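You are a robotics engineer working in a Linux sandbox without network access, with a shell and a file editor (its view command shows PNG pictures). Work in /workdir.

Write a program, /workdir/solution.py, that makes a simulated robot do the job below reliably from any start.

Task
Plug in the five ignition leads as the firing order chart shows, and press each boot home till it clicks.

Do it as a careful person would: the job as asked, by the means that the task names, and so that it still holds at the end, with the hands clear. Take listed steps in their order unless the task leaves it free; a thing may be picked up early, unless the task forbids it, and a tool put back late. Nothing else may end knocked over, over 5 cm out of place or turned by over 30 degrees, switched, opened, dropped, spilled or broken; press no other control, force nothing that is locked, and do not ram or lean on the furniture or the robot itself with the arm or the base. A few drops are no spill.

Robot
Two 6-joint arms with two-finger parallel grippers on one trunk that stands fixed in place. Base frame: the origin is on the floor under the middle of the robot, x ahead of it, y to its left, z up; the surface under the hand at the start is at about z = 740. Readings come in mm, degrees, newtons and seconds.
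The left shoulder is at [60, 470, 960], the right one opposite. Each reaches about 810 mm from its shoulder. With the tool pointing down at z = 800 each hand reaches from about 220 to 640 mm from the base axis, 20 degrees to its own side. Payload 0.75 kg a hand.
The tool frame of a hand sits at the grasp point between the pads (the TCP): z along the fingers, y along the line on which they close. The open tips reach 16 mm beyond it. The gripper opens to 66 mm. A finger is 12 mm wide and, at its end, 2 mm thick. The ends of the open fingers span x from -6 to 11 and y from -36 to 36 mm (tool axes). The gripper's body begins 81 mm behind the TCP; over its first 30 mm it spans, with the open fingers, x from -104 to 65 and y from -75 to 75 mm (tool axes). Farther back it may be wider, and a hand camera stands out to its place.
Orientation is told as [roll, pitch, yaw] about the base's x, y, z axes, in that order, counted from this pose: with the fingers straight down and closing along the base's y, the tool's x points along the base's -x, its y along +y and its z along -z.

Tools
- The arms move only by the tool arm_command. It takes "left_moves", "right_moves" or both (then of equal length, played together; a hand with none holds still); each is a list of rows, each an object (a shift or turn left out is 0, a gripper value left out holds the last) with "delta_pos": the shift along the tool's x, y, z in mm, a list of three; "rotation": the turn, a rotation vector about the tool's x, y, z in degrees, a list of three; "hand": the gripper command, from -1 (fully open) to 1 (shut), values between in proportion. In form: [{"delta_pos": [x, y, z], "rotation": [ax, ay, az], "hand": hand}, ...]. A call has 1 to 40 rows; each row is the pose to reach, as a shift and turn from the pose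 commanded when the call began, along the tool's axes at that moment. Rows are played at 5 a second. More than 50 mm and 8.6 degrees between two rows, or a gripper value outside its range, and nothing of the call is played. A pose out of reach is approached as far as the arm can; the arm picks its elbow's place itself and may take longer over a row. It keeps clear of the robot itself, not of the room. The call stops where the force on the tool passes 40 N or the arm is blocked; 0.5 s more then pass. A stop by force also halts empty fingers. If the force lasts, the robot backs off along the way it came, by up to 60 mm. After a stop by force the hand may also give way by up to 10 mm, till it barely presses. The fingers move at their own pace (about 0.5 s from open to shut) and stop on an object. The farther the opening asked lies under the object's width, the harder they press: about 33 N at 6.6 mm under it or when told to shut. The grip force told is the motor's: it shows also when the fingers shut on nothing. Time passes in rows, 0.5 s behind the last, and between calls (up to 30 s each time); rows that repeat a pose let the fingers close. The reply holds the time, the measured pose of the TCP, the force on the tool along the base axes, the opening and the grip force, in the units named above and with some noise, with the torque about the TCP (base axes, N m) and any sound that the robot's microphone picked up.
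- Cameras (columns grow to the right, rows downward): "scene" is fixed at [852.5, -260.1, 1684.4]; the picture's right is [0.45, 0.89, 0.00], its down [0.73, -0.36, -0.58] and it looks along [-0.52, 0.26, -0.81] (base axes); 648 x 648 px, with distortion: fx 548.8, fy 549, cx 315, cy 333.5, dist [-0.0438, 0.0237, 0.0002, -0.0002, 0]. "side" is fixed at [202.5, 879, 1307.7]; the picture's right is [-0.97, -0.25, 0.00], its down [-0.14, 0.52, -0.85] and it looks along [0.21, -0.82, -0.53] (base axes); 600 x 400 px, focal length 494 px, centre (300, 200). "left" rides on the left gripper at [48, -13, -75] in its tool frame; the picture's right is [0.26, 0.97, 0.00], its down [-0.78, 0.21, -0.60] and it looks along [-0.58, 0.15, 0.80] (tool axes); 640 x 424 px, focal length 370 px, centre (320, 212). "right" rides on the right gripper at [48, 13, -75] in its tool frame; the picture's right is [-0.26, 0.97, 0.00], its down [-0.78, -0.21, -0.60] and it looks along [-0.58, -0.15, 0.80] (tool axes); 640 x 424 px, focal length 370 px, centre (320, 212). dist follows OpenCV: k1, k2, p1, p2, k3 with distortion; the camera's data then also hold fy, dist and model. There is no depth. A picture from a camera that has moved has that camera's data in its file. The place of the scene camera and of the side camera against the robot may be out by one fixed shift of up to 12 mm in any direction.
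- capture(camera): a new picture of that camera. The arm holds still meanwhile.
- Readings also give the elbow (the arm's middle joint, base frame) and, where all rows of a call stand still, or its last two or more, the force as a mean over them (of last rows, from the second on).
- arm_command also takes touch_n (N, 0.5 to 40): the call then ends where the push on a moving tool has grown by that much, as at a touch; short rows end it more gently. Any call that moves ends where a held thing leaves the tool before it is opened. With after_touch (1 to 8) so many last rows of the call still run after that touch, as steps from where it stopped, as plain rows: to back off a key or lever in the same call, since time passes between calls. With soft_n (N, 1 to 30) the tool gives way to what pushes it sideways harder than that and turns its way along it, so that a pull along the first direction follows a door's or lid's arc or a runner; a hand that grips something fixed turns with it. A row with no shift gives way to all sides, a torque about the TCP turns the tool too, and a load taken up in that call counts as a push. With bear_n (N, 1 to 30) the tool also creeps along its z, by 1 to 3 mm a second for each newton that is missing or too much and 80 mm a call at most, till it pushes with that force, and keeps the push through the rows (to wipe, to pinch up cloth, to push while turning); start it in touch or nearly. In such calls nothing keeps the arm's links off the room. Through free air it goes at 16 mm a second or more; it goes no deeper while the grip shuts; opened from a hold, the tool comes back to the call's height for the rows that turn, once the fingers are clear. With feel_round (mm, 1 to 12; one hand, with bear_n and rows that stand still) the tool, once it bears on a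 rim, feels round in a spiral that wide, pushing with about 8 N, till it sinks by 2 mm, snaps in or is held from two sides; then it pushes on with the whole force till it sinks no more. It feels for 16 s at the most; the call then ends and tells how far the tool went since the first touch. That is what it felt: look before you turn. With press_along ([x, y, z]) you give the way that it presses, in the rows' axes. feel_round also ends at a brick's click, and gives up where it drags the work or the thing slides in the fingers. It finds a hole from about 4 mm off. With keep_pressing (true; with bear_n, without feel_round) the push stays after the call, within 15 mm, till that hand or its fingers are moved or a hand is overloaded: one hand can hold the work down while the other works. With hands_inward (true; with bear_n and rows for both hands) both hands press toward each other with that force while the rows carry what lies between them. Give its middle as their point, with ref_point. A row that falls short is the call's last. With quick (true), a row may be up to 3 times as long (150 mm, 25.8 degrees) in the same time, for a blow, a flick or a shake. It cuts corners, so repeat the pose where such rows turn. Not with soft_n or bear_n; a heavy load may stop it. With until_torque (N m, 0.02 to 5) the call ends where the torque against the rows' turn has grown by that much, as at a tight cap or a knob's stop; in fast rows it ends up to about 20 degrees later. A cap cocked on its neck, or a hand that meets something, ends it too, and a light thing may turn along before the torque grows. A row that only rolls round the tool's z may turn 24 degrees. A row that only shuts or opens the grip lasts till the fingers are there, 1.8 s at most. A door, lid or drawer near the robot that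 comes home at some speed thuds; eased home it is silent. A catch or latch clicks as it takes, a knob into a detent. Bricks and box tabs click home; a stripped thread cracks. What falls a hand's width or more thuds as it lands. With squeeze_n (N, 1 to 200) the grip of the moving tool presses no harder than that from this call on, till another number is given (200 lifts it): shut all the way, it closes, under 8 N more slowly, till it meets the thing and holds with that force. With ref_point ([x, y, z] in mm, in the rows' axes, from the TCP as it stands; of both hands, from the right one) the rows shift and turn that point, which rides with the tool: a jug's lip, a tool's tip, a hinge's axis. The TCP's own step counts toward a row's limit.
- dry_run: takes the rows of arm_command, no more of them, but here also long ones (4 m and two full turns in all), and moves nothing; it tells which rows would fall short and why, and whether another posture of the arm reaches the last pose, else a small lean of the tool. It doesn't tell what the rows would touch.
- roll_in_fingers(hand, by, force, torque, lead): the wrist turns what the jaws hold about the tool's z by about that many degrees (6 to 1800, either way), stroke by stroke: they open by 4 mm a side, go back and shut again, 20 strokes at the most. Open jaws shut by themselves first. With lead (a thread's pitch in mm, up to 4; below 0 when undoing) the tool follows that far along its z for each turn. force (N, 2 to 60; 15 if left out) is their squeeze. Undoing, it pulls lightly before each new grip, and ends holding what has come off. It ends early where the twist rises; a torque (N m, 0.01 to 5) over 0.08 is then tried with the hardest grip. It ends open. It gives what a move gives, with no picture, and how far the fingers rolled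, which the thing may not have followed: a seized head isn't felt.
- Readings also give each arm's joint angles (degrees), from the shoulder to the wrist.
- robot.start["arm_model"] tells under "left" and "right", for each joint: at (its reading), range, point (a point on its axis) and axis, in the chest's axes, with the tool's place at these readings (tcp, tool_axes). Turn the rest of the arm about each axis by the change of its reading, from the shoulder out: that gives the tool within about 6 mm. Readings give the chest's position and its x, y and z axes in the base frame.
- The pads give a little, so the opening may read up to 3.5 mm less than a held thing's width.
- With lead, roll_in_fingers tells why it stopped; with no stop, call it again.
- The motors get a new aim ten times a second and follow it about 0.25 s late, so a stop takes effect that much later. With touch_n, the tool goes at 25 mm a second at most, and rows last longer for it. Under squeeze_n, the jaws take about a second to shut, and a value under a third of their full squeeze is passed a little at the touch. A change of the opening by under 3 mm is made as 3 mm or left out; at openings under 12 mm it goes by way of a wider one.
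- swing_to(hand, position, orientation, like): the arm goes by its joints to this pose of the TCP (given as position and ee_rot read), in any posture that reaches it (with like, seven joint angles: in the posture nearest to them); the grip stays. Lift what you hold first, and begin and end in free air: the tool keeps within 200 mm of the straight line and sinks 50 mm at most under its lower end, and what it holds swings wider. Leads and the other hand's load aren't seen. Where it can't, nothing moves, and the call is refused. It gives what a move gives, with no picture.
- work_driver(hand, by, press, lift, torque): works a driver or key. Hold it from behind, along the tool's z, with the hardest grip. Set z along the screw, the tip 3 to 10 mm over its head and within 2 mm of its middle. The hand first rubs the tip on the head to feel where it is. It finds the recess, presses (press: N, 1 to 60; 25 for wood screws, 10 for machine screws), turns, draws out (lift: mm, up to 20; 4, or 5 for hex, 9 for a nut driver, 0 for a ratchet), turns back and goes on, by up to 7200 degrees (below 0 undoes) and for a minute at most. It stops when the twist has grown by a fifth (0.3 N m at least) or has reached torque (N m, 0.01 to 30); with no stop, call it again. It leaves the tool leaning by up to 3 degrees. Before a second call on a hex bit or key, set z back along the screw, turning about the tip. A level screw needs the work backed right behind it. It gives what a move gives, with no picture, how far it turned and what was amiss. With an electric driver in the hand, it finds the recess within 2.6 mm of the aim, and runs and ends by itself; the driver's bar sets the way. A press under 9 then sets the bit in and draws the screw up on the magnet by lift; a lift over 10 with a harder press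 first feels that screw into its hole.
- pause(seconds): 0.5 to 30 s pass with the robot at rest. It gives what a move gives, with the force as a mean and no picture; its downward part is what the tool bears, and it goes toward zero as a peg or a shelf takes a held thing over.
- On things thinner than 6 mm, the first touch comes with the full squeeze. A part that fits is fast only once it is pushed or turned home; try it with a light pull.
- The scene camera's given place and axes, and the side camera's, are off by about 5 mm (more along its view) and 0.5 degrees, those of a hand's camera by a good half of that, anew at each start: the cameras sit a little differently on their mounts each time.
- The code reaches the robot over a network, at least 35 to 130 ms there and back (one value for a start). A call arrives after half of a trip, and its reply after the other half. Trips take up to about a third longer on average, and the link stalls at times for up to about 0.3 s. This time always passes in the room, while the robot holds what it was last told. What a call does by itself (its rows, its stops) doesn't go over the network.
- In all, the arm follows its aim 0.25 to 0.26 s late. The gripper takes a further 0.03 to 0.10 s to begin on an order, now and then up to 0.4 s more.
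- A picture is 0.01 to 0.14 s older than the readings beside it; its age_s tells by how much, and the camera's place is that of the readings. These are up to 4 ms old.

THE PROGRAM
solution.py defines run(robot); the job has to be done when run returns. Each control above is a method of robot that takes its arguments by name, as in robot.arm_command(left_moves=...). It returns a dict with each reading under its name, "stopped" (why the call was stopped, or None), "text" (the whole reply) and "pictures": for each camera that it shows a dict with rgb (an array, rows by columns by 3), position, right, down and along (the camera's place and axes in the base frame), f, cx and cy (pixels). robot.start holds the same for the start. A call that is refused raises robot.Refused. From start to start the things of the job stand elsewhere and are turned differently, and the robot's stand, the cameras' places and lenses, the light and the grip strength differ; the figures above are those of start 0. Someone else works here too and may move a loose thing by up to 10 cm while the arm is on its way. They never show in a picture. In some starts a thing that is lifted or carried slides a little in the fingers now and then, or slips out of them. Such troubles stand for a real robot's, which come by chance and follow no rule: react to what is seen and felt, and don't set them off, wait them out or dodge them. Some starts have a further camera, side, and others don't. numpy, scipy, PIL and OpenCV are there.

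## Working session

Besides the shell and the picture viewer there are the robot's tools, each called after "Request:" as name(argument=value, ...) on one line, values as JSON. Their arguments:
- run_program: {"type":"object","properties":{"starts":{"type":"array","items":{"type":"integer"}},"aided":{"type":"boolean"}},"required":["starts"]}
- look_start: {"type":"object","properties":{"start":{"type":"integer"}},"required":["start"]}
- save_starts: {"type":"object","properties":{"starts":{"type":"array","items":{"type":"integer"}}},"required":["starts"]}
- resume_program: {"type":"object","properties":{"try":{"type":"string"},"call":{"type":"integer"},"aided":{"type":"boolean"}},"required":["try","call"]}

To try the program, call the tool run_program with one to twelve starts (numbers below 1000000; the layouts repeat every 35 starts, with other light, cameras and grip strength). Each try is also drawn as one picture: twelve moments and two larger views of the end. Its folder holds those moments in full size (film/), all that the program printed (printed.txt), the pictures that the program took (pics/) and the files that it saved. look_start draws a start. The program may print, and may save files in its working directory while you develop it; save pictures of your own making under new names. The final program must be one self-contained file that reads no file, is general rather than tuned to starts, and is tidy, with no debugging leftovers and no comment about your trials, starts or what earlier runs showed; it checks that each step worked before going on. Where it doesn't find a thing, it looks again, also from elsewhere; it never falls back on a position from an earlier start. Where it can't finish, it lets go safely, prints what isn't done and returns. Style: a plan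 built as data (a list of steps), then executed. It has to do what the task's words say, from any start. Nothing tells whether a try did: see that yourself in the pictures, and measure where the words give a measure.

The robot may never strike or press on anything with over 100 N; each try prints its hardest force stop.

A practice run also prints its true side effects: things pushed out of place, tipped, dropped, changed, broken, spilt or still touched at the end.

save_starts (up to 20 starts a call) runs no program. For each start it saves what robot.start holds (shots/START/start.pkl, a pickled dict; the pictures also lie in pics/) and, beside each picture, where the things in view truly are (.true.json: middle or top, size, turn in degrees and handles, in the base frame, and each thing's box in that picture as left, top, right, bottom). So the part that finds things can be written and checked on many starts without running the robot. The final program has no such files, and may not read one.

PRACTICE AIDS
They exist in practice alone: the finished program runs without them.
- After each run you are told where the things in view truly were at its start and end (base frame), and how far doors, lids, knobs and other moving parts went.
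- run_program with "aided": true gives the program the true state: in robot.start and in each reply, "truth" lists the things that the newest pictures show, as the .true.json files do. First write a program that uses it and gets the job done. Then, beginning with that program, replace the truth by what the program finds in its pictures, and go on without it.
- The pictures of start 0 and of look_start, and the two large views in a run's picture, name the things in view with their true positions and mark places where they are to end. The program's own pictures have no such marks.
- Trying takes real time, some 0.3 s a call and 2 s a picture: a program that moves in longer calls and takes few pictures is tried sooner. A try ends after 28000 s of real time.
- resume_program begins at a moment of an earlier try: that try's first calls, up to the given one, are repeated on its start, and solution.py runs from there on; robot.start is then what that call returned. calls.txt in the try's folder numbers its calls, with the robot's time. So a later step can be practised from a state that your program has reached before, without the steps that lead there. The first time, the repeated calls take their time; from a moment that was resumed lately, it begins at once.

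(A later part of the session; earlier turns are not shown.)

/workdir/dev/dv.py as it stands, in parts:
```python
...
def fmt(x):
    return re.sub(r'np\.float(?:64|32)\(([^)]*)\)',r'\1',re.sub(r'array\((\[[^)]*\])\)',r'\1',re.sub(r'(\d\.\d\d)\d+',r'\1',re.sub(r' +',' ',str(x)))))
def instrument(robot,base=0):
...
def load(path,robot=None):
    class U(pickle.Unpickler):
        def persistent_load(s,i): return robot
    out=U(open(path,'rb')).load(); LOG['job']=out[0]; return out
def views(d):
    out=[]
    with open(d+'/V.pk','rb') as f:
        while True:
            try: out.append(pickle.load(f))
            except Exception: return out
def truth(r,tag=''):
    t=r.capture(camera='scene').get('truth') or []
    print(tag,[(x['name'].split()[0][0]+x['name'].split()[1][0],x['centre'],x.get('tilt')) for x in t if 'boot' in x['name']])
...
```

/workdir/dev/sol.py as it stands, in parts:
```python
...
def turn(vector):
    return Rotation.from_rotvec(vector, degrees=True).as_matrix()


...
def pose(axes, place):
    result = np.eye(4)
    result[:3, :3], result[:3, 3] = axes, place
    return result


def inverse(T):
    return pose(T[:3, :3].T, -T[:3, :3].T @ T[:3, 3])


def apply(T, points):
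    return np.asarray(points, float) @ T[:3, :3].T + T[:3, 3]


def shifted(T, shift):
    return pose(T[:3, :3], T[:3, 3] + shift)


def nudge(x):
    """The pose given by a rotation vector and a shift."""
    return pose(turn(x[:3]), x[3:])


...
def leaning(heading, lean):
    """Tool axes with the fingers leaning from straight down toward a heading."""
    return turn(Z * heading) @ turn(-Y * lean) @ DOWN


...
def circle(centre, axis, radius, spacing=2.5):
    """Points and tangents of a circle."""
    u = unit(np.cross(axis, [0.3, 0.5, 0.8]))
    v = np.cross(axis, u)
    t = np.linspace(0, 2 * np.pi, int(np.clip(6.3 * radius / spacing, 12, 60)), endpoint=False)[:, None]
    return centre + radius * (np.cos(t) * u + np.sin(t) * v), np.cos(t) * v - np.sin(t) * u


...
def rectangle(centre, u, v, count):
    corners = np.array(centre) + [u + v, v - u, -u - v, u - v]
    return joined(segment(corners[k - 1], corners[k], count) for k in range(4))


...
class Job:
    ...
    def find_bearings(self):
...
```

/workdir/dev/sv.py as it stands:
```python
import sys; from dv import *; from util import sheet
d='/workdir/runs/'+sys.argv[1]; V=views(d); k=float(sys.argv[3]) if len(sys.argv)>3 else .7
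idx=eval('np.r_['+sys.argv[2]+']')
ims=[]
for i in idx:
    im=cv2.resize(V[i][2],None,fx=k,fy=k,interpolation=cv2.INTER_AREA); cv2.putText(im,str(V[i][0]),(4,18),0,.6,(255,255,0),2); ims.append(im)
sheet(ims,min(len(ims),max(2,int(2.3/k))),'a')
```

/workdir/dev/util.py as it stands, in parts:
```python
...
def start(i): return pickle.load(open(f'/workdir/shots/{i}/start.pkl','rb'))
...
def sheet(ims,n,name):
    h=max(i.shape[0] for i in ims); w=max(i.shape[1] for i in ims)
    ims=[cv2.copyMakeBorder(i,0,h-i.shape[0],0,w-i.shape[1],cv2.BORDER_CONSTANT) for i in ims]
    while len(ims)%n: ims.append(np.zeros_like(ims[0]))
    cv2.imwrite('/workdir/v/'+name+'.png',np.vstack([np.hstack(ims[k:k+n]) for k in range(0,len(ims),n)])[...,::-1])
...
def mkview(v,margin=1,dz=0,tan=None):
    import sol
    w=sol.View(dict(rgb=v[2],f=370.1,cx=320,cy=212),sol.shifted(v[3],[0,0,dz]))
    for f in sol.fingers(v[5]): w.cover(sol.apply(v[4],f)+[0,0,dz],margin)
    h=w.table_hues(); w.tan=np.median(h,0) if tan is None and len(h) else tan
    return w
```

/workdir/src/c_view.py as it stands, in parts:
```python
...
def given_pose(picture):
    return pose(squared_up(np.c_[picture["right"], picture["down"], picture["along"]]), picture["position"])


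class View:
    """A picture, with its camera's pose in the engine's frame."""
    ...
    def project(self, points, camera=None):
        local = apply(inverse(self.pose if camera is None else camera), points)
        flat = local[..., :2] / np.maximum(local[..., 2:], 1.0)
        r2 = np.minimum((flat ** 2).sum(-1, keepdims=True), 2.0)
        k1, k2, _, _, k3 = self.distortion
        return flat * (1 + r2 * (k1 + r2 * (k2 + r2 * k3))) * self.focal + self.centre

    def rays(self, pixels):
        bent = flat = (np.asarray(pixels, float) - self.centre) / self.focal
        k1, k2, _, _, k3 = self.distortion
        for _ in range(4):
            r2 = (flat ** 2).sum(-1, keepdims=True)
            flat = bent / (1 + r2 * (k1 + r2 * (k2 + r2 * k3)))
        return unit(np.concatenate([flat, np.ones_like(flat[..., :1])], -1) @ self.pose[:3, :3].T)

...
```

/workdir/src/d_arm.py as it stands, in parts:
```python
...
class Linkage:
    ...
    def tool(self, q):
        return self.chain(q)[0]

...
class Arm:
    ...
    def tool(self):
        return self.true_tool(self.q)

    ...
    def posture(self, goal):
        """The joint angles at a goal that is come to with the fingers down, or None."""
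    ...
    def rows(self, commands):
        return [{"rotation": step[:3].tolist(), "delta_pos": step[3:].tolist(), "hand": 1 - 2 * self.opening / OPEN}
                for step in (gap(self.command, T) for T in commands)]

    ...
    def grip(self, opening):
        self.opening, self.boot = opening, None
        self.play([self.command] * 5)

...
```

View /workdir/v/a.png

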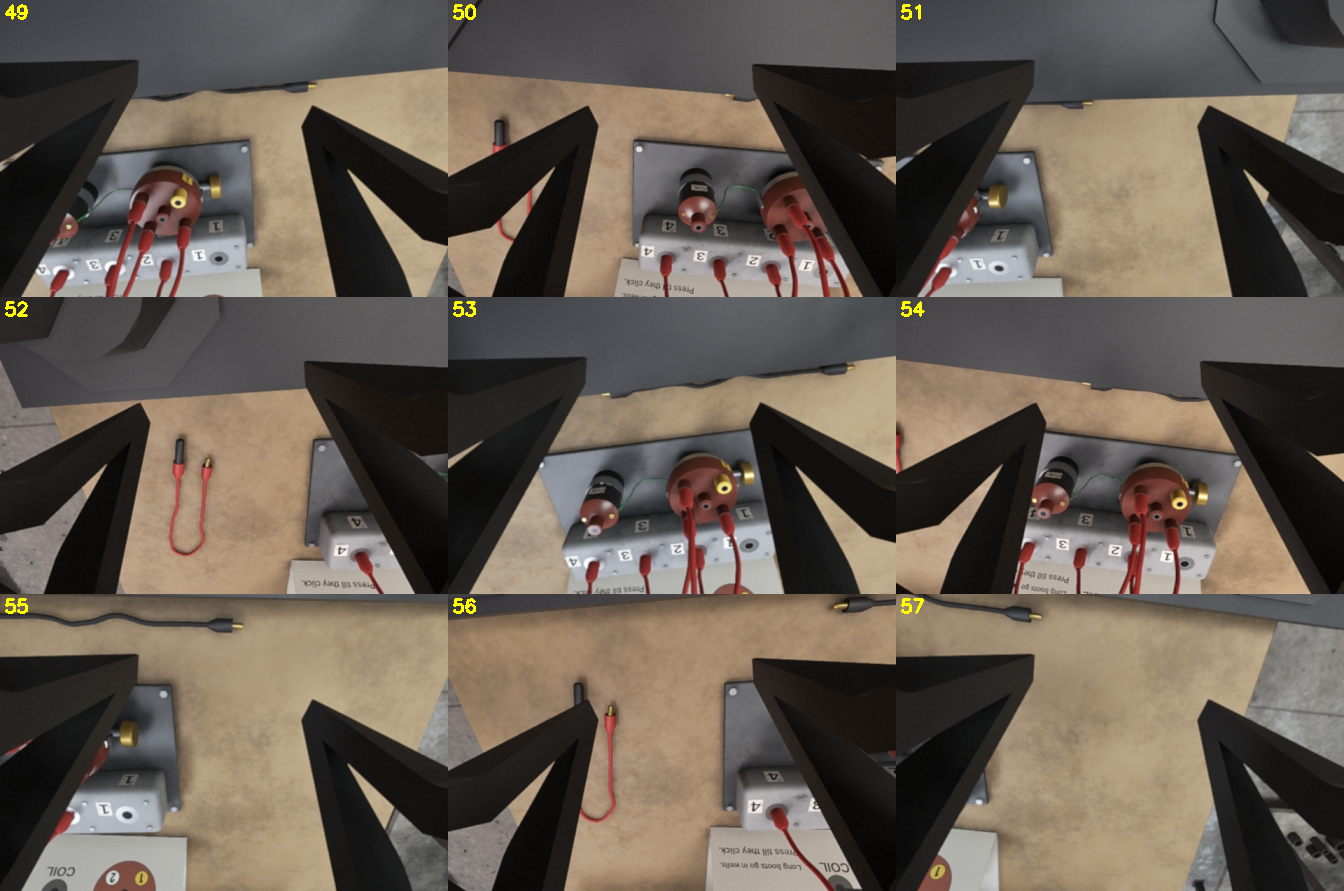

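View /workdir/runs/031_start45/film.png

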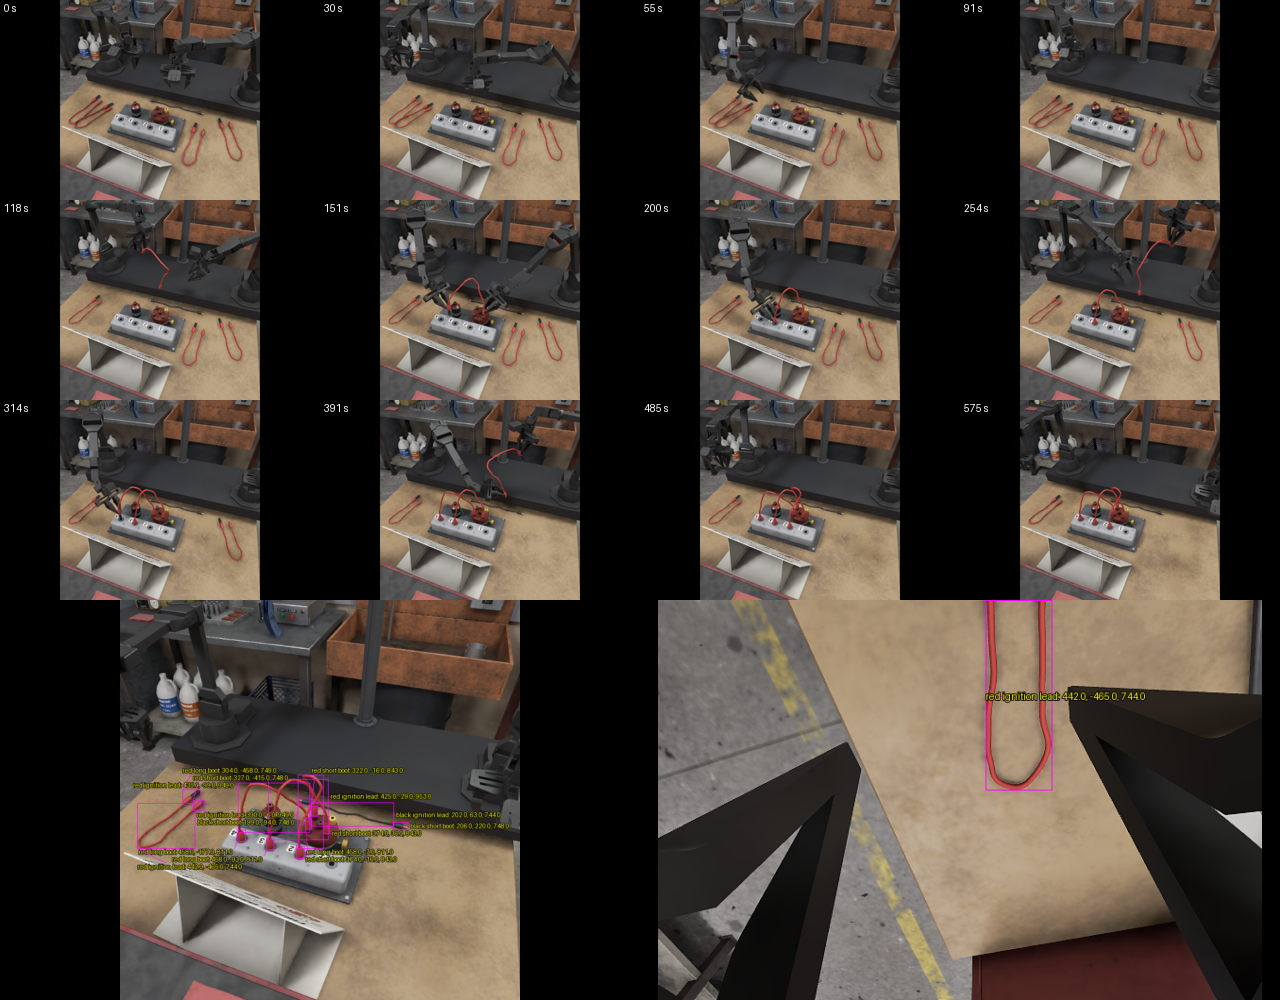

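```bash
cd /workdir/dev; cat > t13.py <<'E'
import sys; from dv import *; from util import *
ims=[]
for i in (0,10,3,54):
    st=start(i)
    for n in ('scene','side'):
        if n not in st['pictures']: continue
        p=st['pictures'][n]; v=View(p,given_pose(p)); im=np.clip(v.rgb.astype(float)**.7*6,0,255).astype(np.uint8)
        x0,x1,y1,z0,z1=eval(sys.argv[1])
        for z in (z0,z1):
            P=v.project(rectangle(((x0+x1)/2,0,z),X*(x1-x0)/2,Y*y1,60)[0])
            for u in P: cv2.circle(im,tuple(np.round(u).astype(int)),1,(0,255,255) if z==z1 else (255,0,255),-1)
        ims.append(im)
sheet(ims[:6],3,'a')
E
python3 t13.py '-100,180,590,800,850'; python3 - <<'E'
from dv import *; from util import *
print(start(0)['arm_model']['left']['point'])
j,=load('/workdir/runs/031_start45/st/s297.st'); V=views('/workdir/runs/031_start45')
for i in (49,50,51,53,54,55,56,57):
    w=mkview(V[i]); a=j.arms[V[i][1]=='right']; B=inverse(nudge(a.errors[12:])@a.base)
    out=[]
    for u in (300,340,380):
        col=w.rgb[:,u].astype(float); t=col[:,0]-col[:,2]; k=np.argmax(t>14)
        r=B[:3,:3]@w.rays([u,k]); e=apply(B,w.eye); out.append([round(e[0]+r[0]/r[2]*(z-e[2]),1) for z in (780,820,860)])
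    print(i,fmt(e),out)
E
```

```text
[[60.0, 470.0, -48.0], [60.0, 470.0, 0.0], [60.0, 470.0, 0.0], [129.3, 385.8, 285.8], [256.1, 231.9, 300.9], [319.4, 154.9, 308.4], [318.0, 156.7, 203.7]]
49 [ 104.81 106.14 1108.55] [[np.float64(190.2), np.float64(179.8), np.float64(169.4)], [np.float64(197.3), np.float64(186.1), np.float64(174.8)], [np.float64(197.2), np.float64(186.0), np.float64(174.7)]]
50 [ 108.68 -181.82 1109.45] [[np.float64(193.6), np.float64(183.3), np.float64(173.0)], [np.float64(193.3), np.float64(183.0), np.float64(172.8)], [np.float64(193.9), np.float64(183.5), np.float64(173.2)]]
51 [ 94.45 267.85 1108.95] [[np.float64(191.8), np.float64(179.9), np.float64(168.1)], [np.float64(191.9), np.float64(180.1), np.float64(168.2)], [np.float64(191.1), np.float64(179.3), np.float64(167.6)]]
53 [ 105.62 -20.83 1109.56] [[np.float64(191.6), np.float64(181.2), np.float64(170.8)], [np.float64(193.6), np.float64(182.9), np.float64(172.3)], [np.float64(197.4), np.float64(186.3), np.float64(175.2)]]
54 [ 107.76 -57.57 1110.15] [[np.float64(200.5), np.float64(189.3), np.float64(178.1)], [np.float64(195.9), np.float64(185.3), np.float64(174.6)], [np.float64(195.9), np.float64(185.2), np.float64(174.6)]]
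55 [ 185.02 203.13 1108.45] [[np.float64(175.3), np.float64(176.5), np.float64(177.6)], [np.float64(175.4), np.float64(176.6), np.float64(177.7)], [np.float64(175.5), np.float64(176.6), np.float64(177.8)]]
56 [ 191.2 -295.74 1109.01] [[np.float64(178.2), np.float64(179.8), np.float64(181.4)], [np.float64(178.0), np.float64(179.6), np.float64(181.2)], [np.float64(178.4), np.float64(180.0), np.float64(181.5)]]
57 [ 187.49 322.01 1109.27] [[np.float64(174.5), np.float64(176.0), np.float64(177.6)], [np.float64(174.8), np.float64(176.4), np.float64(177.9)], [np.float64(174.5), np.float64(176.1), np.float64(177.7)]]
```

View /workdir/v/a.png

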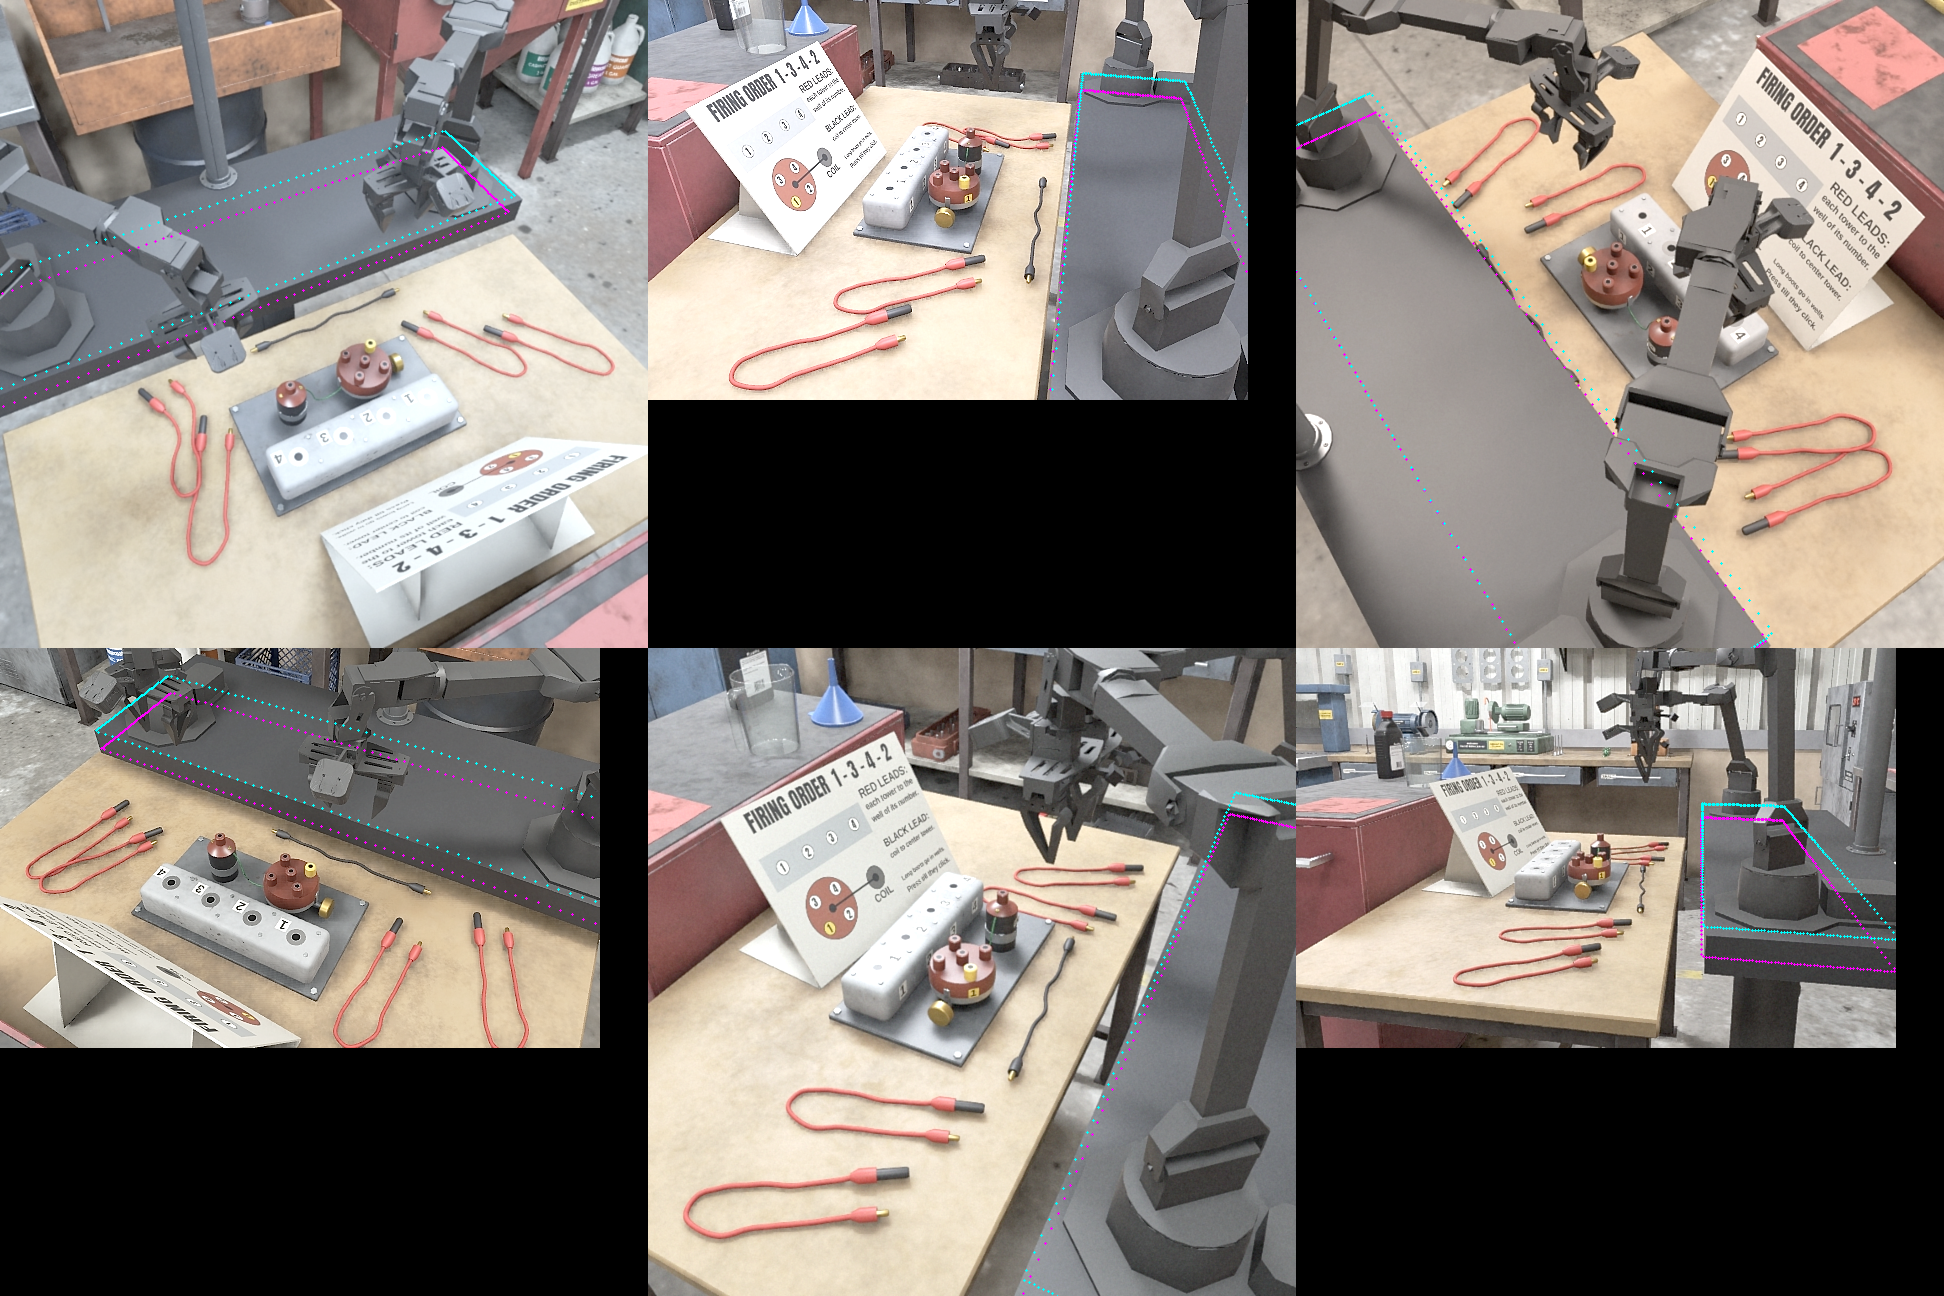

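```bash
cd /workdir/dev; python3 - <<'E'
from util import *
for i in range(35):
    T=truth(i); b=sorted({(round(t['centre'][0]),round(t['centre'][1]),round(t.get('turn',t.get('turned',0)) or 0)) for t in T if t['name']=='black short boot'},key=lambda p:-p[1])
    r=min(t['centre'][0] for t in T if 'red' in t['name'] and 'boot' in t['name'])
    print(i,b,'red min x',r)
print(T[0])
E
cat > /workdir/solution.py <<'E'
import sys; sys.path.insert(0,'/workdir/dev')
from dv import *
def run(robot):
    robot=instrument(robot); job=Job(robot); job.find_bearings(); arm=job.arms[0]; B=arm.base
    def ok(T):
        q=arm.posture(shifted(T,75*Z))
        if q is None or arm.posture(T) is None: return None
        r=robot.dry_run(left_moves=arm.rows([arm.links.tool(q),arm.links.tool(arm.posture(T))]))
        return not any('short' in k for k in r)
    def minx(axes,y,z):
        lo,hi=170,330
        f=lambda x: ok(B@pose(axes,[x,y,z]))
        if not f(hi): return f(hi)
        for _ in range(6):
            m=(lo+hi)/2
            if f(m): hi=m
            else: lo=m
        return hi
    for real,told in ((66,66),(66,22),(22,22),(0,0)):
        if real<66: arm.grip(real)
        arm.opening=told
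        print('real',real,'told',told)
        for head,lean,roll in ((90,30,0),(90,0,0),(90,0,16),(90,0,-16),(90,0,-30),(90,30,-30),(0,0,0),(0,-20,0),(-90,30,0)):
            if real!=22 and (lean==0 and roll or roll==-30): continue
            print(head,lean,roll,minx(turn(Y*-roll)@leaning(head,lean),200,756))
E
```

```text
0 [(225, 229, 0), (231, -85, 0)] red min x 243.0
1 [(271, 96, 0), (319, -215, 0)] red min x 301.0
2 [(304, 8, 0), (287, -306, 0)] red min x 338.0
3 [(312, 268, 0), (339, -45, 0)] red min x 308.0
4 [(304, 81, 0), (259, -230, 0)] red min x 259.0
5 [(275, 286, 0), (306, -26, 0)] red min x 320.0
6 [(315, 157, 0), (273, -154, 0)] red min x 262.0
7 [(372, 84, 0), (355, -230, 0)] red min x 375.0
8 [(201, 157, 0), (245, -154, 0)] red min x 242.0
9 [(275, 111, 0), (359, -191, 0)] red min x 342.0
10 [(206, 220, 0), (199, -94, 0)] red min x 242.0
11 [(274, 69, 0), (288, -245, 0)] red min x 312.0
12 [(301, 115, 0), (286, -198, 0)] red min x 321.0
13 [(277, 145, 0), (313, -167, 0)] red min x 294.0
14 [(296, 80, 0), (244, -229, 0)] red min x 292.0
15 [(367, 90, 0), (338, -223, 0)] red min x 352.0
16 [(266, 119, 0), (206, -189, 0)] red min x 235.0
17 [(263, 243, 0), (274, -71, 0)] red min x 304.0
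18 [(259, 179, 0), (288, -134, 0)] red min x 329.0
19 [(235, 126, 0), (266, -186, 0)] red min x 245.0
20 [(262, 110, 0), (216, -201, 0)] red min x 213.0
21 [(280, 169, 0), (241, -142, 0)] red min x 284.0
22 [(282, 193, 0), (308, -120, 0)] red min x 268.0
23 [(239, 22, 0), (241, -292, 0)] red min x 251.0
24 [(260, 143, 0), (294, -170, 0)] red min x 260.0
25 [(311, 175, 0), (358, -136, 0)] red min x 374.0
26 [(294, 191, 0), (355, -117, 0)] red min x 311.0
27 [(298, 190, 0), (307, -123, 0)] red min x 321.0
28 [(294, 291, 0), (348, -18, 0)] red min x 295.0
29 [(360, 244, 0), (276, -58, 0)] red min x 302.0
30 [(361, 213, 0), (353, -101, 0)] red min x 287.0
31 [(277, 189, 0), (289, -125, 0)] red min x 289.0
32 [(274, 144, 0), (317, -168, 0)] red min x 269.0
33 [(272, -20, 0), (221, -329, 0)] red min x 244.0
34 [(305, 153, 0), (261, -158, 0)] red min x 251.0
{'name': 'red ignition lead', 'centre': [501.0, 515.0, 744.0], 'corners': [[566.0, 576.0, 743.0], [401.0, 476.0, 748.0], [433.0, 435.0, 749.0], [581.0, 544.0, 743.0]], 'top_z': 749.0, 'box': [504, 262, 541, 310]}
```

Request:
run_program(starts=[45])

```text
start 45: the program ran to its end; ended at 22 s after 169 calls; force stops 0; side effects: none; picture: runs/033_start45/film.png
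truly, at the start (base frame, mm): red ignition lead middle [367.0, 418.0, 744.0]; red short boot middle [242.0, 399.0, 748.0], turned 110.0 degrees; red long boot middle [248.0, 346.0, 749.0], turned 110.0 degrees; red ignition lead middle [467.0, 224.0, 744.0]; red short boot middle [346.0, 259.0, 748.0], turned 85.0 degrees; red long boot middle [330.0, 208.0, 749.0], turned 85.0 degrees; red ignition lead middle [463.0, -395.0, 746.0]; red short boot middle [360.0, -325.0, 748.0], turned 67.0 degrees; red long boot middle [337.0, -347.0, 749.0], turned 55.0 degrees; red ignition lead middle [442.0, -465.0, 744.0]; red short boot middle [327.0, -415.0, 748.0], turned 78.0 degrees; red long boot middle [304.0, -458.0, 749.0], turned 77.0 degrees; black ignition lead middle [202.0, 63.0, 744.0]; black short boot middle [206.0, 220.0, 748.0], turned -1.0 degrees; black short boot middle [199.0, -94.0, 748.0], turned 179.0 degrees; firing order chart middle [664.0, -64.0, 873.0], turned -94.0 degrees
truly, at the end (base frame, mm): red ignition lead middle [367.0, 418.0, 744.0]; red short boot middle [242.0, 399.0, 748.0], turned 110.0 degrees; red long boot middle [248.0, 346.0, 749.0], turned 110.0 degrees; red ignition lead middle [467.0, 224.0, 744.0]; red short boot middle [346.0, 259.0, 748.0], turned 85.0 degrees; red long boot middle [330.0, 208.0, 749.0], turned 85.0 degrees; red ignition lead middle [463.0, -395.0, 746.0]; red short boot middle [360.0, -325.0, 748.0], turned 67.0 degrees; red long boot middle [337.0, -347.0, 749.0], turned 55.0 degrees; red ignition lead middle [442.0, -465.0, 744.0]; red short boot middle [327.0, -415.0, 748.0], turned 78.0 degrees; red long boot middle [304.0, -458.0, 749.0], turned 77.0 degrees; black ignition lead middle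 [202.0, 63.0, 744.0]; black short boot middle [206.0, 220.0, 748.0], turned -1.0 degrees; black short boot middle [199.0, -94.0, 748.0], turned 179.0 degrees
```

```bash
cd /workdir; cat runs/032_start45/log.txt
```

```text
cat: runs/032_start45/log.txt: No such file or directory
```

```bash
cd /workdir; cat runs/033_start45/log.txt
```

```text
real 66 told 66
90 30 0 255.0
90 0 0 255.0
0 0 0 240.0
0 -20 0 192.5
-90 30 0 255.0
real 66 told 22
90 30 0 255.0
90 0 0 255.0
0 0 0 240.0
0 -20 0 192.5
-90 30 0 255.0
real 22 told 22
90 30 0 255.0
90 0 0 255.0
90 0 16 312.5
90 0 -16 202.5
90 0 -30 200.0
90 30 -30 202.5
0 0 0 240.0
0 -20 0 192.5
-90 30 0 255.0
real 0 told 0
90 30 0 255.0
90 0 0 255.0
0 0 0 240.0
0 -20 0 192.5
-90 30 0 255.0
```

```bash
cd /workdir; grep -v 'push \|cal ' runs/031_start50/log.txt | cut -c1-210 | sed -n '5,100p'
```

```text
order [[('left', 'tower 3', -67.5, 60), ('right', 'well 3', 60.0, 49)], [('left', 'tower 4', -30.0, 60), ('right', 'well 4', 52.5, 49)], [('right', 'tower 2', 0.0, 60), ('left', 'well 2', -75.0, 49)], [('right'
== the hands clear_hands call 39 t=69 cpu=18
== red lead 3 fetch call 39 t=69 cpu=18
v11@41 survey right (-50, -330) [(0.98, 1.0, [ -49. , -430.74, 8.41]), (0.3, 0.64, [ -36.46, -283.26, 13.16])]
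v12@46 refind [-1.15 -0.76 -0. -0.28 1.79 -1.42] [0.95]
v13@49 refind [-0.63 -0.05 -0. 0.02 -0.36 -0.12] [0.86]
grasp 49.0 0.20 34.0
width 16.4
== red lead 3 join call 54 t=96 cpu=19
  [55 arm_command] {'stopped': 'stopped in row 4 (right hand): the held thing left the tool; the commanded pose is now the measured one', 'heard': 'thud'}
red lead 3: the boot slipped out of the right hand
== the hands clear_hands call 55 t=98 cpu=19
== red lead 3 fetch call 59 t=107 cpu=19
v14@61 survey right (-50, -330) [(0.26, 0.48, [ -33.05, -282.67, 10.05]), (0.18, 0.3, [ -46.65, -464.18, 9.55])]
v15@66 survey left (-50, 210) [(0.4, 0.29, [-48.92, 198.83, 6.09])]
v16@70 survey right (-50, -460) [(0.99, 0.99, [ -46.97, -464.39, 8.78])]
v17@74 refind [-0.4 -0.27 -0. 0.36 1.1 -1.15] [0.94]
v18@78 refind [-0.51 -0.02 -0. 0.44 -0.29 -0.25] [0.8]
grasp 49.0 0.15 34.0
width 16.4
== red lead 3 join call 83 t=135 cpu=20
v19@88 hang [(0.47, [-163.69, -46.04, 131.1 ], [-0.39, 0.8 , -0.46])]
hang offset [ 97.31 60.24 -217.56]
v20@92 hang [(0.89, [-121.64, -49.35, 133.37], [-0.16, -0.25, -0.95])]
v21@94 hang [(0.71, [-120.45, -49.15, 133.45], [-0.19, -0.24, -0.95])]
cross [-120.69 -50.55 132.84] [0.06, 0.06] [-0.18 -0.24 -0.95]
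options [(0.79, -76), (0.76, -86), (0.64, -66), (0.64, -117), (0.47, 1)]
v22@96 refind [ 0.2 -0.12 -0. 0.04 0.47 0.07] [0.98]
v23@99 refind [-0.56 0.21 -0. 0.08 0.52 0.1 ] [0.91]
width 15.6
== red lead 3 approach call 102 t=172 cpu=22
v24@103 hold right [-1.34 -0.12 0. -0.32 0.64 -1.67] 0.75 [86, 31, 29, 30, 32, 39] 16.4
ways well 3 [(56.0, 0.6), (60.0, 0.6), (64.0, 0.6)] 50.34 [ 0.31 -4.68 -7.45]
v25@104 hold left [-0.56 -0.05 -0. -0.27 -0.45 -1.06] 0.55 [53, 16, 53, 54, 55, 35] 15.6
ways tower 3 [(-67.5, 1), (-71.5, 1), (-75.5, 1)] 60.56 [ 0.26 -4.95 -10.49]
== red lead 3 plug call 106 t=180 cpu=23
v26@111 hold left [ 0.31 0.18 -0. 0.04 -0.26 -0.02] 0.62 [59, 24, 33, 32, 39, 33] 15.6
engine [-0.01 0.12 0.12 -0.54 -0.17 -0.1 ] 136 0.45 [0.27 0.06 0.09]
  [127 arm_command] {'heard': 'snap'}
pressed tower 3 [0. 0. 0.] [ 0.15 -0.7 -14.37] [ 0.7 -0.13 -14.37] snap
== red lead 3 plug call 131 t=216 cpu=23
v27@136 hold right [ 0.13 -0.13 -0. -0.07 0.71 -0.22] 0.8 [91, 44, 41, 52, 40, 37] 16.4
engine [ 0. 0.12 0.03 -0.35 0.03 0.4 ] 73 0.58 [-0.35 -0.26 0.03]
  [151 arm_command] {'heard': 'snap'}
pressed well 3 [0. 0. 0.] [ -0.14 -0.98 -39.83] [ -0.91 -0.37 -39.83] snap
== red lead 4 fetch call 155 t=250 cpu=23
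v28@157 survey right (-50, -330) [(0.3, 0.64, [ -36.21, -283.17, 13.02])]
v29@161 survey left (-50, 210) [(0.79, 0.49, [-51.32, 199.92, 6.87])]
v30@165 refind [ 2.35 -0.96 0. -0.04 1.76 0.76] [0.99]
v31@171 refind [ 0.16 -0.06 -0. 0.13 0.19 -0.31] [0.95]
  [174 arm_command] {'stopped': 'stopped in row 3 (left hand): the force on the tool passed its limit at 40 N (the readings are from after the stop); the commanded pose is now the measured one'}
red lead 4: the left arm was stopped: stopped in row 3 (left hand): the force on the tool passed its limit at 40 N (the readings are from after the stop); the commanded pose is now the measured one
== the hands clear_hands call 174 t=271 cpu=24
== red lead 4 fetch call 177 t=277 cpu=24
v32@179 survey right (-50, -330) [(0.28, 0.51, [ -33.44, -282.46, 10.02])]
v33@183 survey left (-50, 210) [(0.37, 0.64, [-52.16, 200.37, 8.49])]
v34@187 survey right (-50, -460) []
v35@189 survey left (-50, 340) []
v36@192 survey right (-50, -580) [(0, 0.22, [ 445.81, -360.51, 9.13])]
v37@195 survey left (-50, 460) [(0.96, 0.63, [ 12.99, 351.33, 7.11]), (0.37, 0.63, [-51.77, 200.02, 8.55])]
v38@200 refind [-2.57 0.47 -0. 0.72 3.54 0.87] [0.99]
v39@208 refind [-0.2 0.02 -0. -0.1 0.32 -0.04] [0.97]
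grasp 59.99 7.09 34.0
width 14.4
== red lead 4 join call 213 t=324 cpu=25
v40@218 hang [(0.34, [-186.86, 65.88, 241.97], [-0.22, -0.13, -0.97])]
hang offset [ 112.52 -55.35 -181.4 ]
v41@222 hang [(1.0, [-118.4 , 70.09, 129.16], [-0.22, -0.08, -0.97])]
v42@224 hang [(1.0, [-117.15, 70.52, 129.47], [-0.23, -0.08, -0.97])]
cross [-117.39 71.55 128.72] [0.29, 0.30] [-0.23 -0.08 -0.97]
options [(0.73, 91), (0.7, 101), (0.63, 81), (0.47, 110), (0.46, 31)]
v43@226 refind [ 1.15 -0.07 0. -0.21 2.33 -0.85] [0.93]
v44@229 refind [ 0.06 0.05 -0. -0.15 1.55 -0.25] [0.74]
width 16.8
== red lead 4 approach call 231 t=360 cpu=29
v45@232 hold left [-5.13 -0.51 0. -0.31 -0.29 -0.8 ] 0.64 [61, 40, 24, 27, 45, 39] 14.4
ways tower 4 [(-34.0, 0.63), (-30.0, 0.59), (-38.0, 0.58)] 65.13 [ 0.21 -3.74 -11.08]
v46@233 hold right [-0.44 1.33 -0. -0.11 2.17 0.14] 0.77 [90, 46, 89, 51, 49, 50] 16.8
ways well 4 [(56.5, 1.0), (60.5, 1.0), (68.5, 1.0)] 49.45 [ 0.32 -6.82 -9.19]
halfway left
== red lead 4 plug call 236 t=371 cpu=30
v47@239 hold left [-8.18 -0.15 0. -0.06 1.38 -0. ] 0.6 [57, 24, 31, 20, 23, 33] 14.4
red lead 4: the boot has slid in the left hand
== the hands clear_hands call 240 t=376 cpu=30
== red lead 4 approach call 240 t=376 cpu=30
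v48@241 hold right [-1. -0.35 -0. 0.01 -0.15 0.2 ] 0.8 [94, 43, 72, 56, 52, 93] 16.8
ways well 4 [(52.5, 0.79), (56.5, 0.79), (60.5, 0.79)] 50.44 [ 0.25 -6.5 -9.5 ]
v49@242 hold left [ 0.24 -0.11 -0. -0.02 -0.03 -0.01] 0.62 [59, 31, 22, 24, 31, 34] 14.4
ways tower 4 [(0.0, 0.17), (-14.0, 0.06), (-22.0, 0.0)] 73.07 [ 0.24 -3.51 -11.67]
== red lead 4 plug call 244 t=380 cpu=30
v50@246 hold left [ 0.21 0.12 -0. 0. -0.06 -0.03] 0.49 [46, 22, 29, 26, 24, 28] 14.4
engine [ 0.05 0.17 0.16 0.44 -0.62 1.19] 34 0.36 [-1.44 -0.32 0.48]
  [260 arm_command] {'heard': 'snap'}
pressed tower 4 [0. 0. 0.] [ 1.98 0. -14.74] [ 1.83 0.74 -14.74] snap
== red lead 4 plug call 264 t=409 cpu=31
v51@266 hold right [-0.17 -0.09 -0. -0.05 0.16 -0.06] 0.76 [90, 41, 87, 43, 40, 88] 16.8
```

View /workdir/runs/031_start50/film.png

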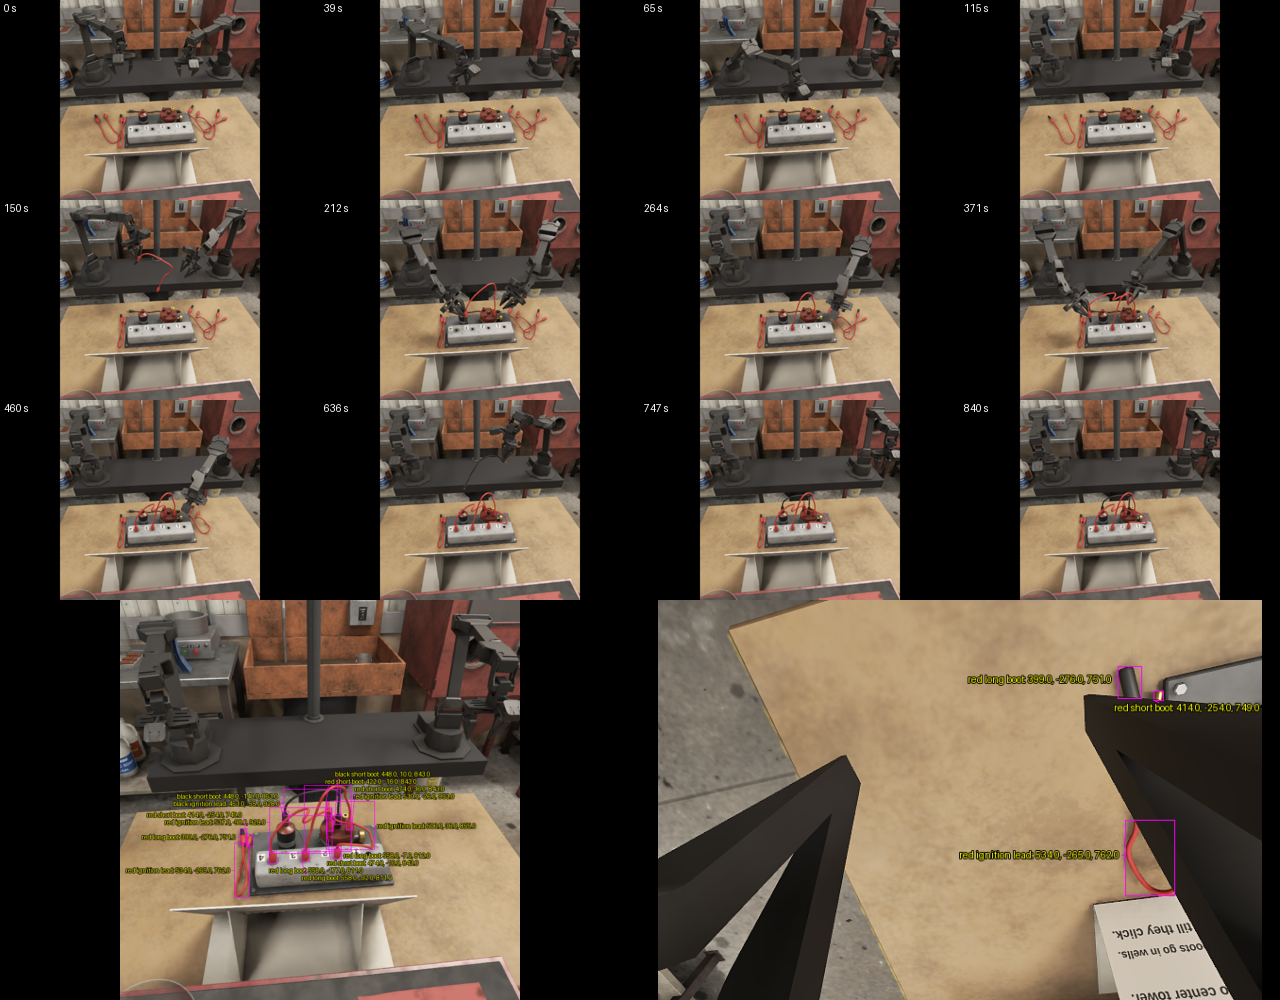

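```bash
cd /workdir; sed -n '/red lead 1 fetch/,$p' runs/031_start50/log.txt | cut -c1-210 | head -18;  grep -v 'push \|cal ' runs/031_start50/log.txt | grep 'ways\|pressed' | tail -8; cd dev; python3 sv.py 031_start50 11,28,29,30,31,33,38,39,75 .7
```

```text
== red lead 1 fetch call 480 t=747 cpu=43
v77@482 survey left (-50, 210) []
v78@485 survey right (-50, -330) [(0, 0.35, [ -31.96, -264.06, 6.84])]
v79@488 survey left (-50, 460) []
v80@490 survey right (-50, -580) [(0, 0.25, [ 444.38, -355.59, 8.42])]
v81@493 survey left (-130, 100) []
v82@496 survey right (-130, -200) [(0, 0.42, [ -32.49, -264.29, 8.14])]
v83@499 survey left (-140, 270) []
v84@502 survey right (-140, -390) [(0, 0.4, [ -32.13, -263.37, 6.77])]
v85@505 survey left (-130, -30) [(0, 0.72, [ -34.6 , -284.67, 10.7 ])]
v86@508 survey right (-130, -70) []
v87@511 survey left (110, 280) []
v88@514 survey right (110, -400) []
v89@517 survey left (110, 420) []
v90@520 survey right (110, -540) []
v91@523 survey left (-50, 340) []
v92@526 survey right (-50, -460) []
red lead 1: no red boot lies within reach
ways well 2 [(-71.0, 0.27), (-67.0, 0.22), (-59.0, 0.13)] 57.37 [ 0.4 0.53 -10.24]
ways tower 2 [(0.0, 1.0), (4.0, 1.0), (-4.0, 1.0)] 60.38 [ 0.24 -7.06 -13.19]
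pressed tower 2 [0. 0. 0.] [ 0.48 0.14 -14.77] [ 0.48 0.14 -14.77] snap
pressed well 2 [0. 0. 0.] [ 0.38 -0.19 -39.49] [ 0.31 0.3 -39.49] snap
ways centre tower [(-37.5, 0.69), (-41.5, 0.61), (-33.5, 0.56)] 61.45 [ 0.14 -0.62 -13.71]
ways coil [(-7.5, 1.0), (-3.5, 1.0), (-11.5, 1.0)] 55.06 [ 0.2 -5.91 -11.02]
pressed coil [0. 0. 0.] [ 0.34 0.65 -14.65] [ 0.25 0.69 -14.65] snap
pressed centre tower [0. 0. 0.] [ 0.95 -0.75 -14.39] [ 1.21 -0.02 -14.39] snap
```

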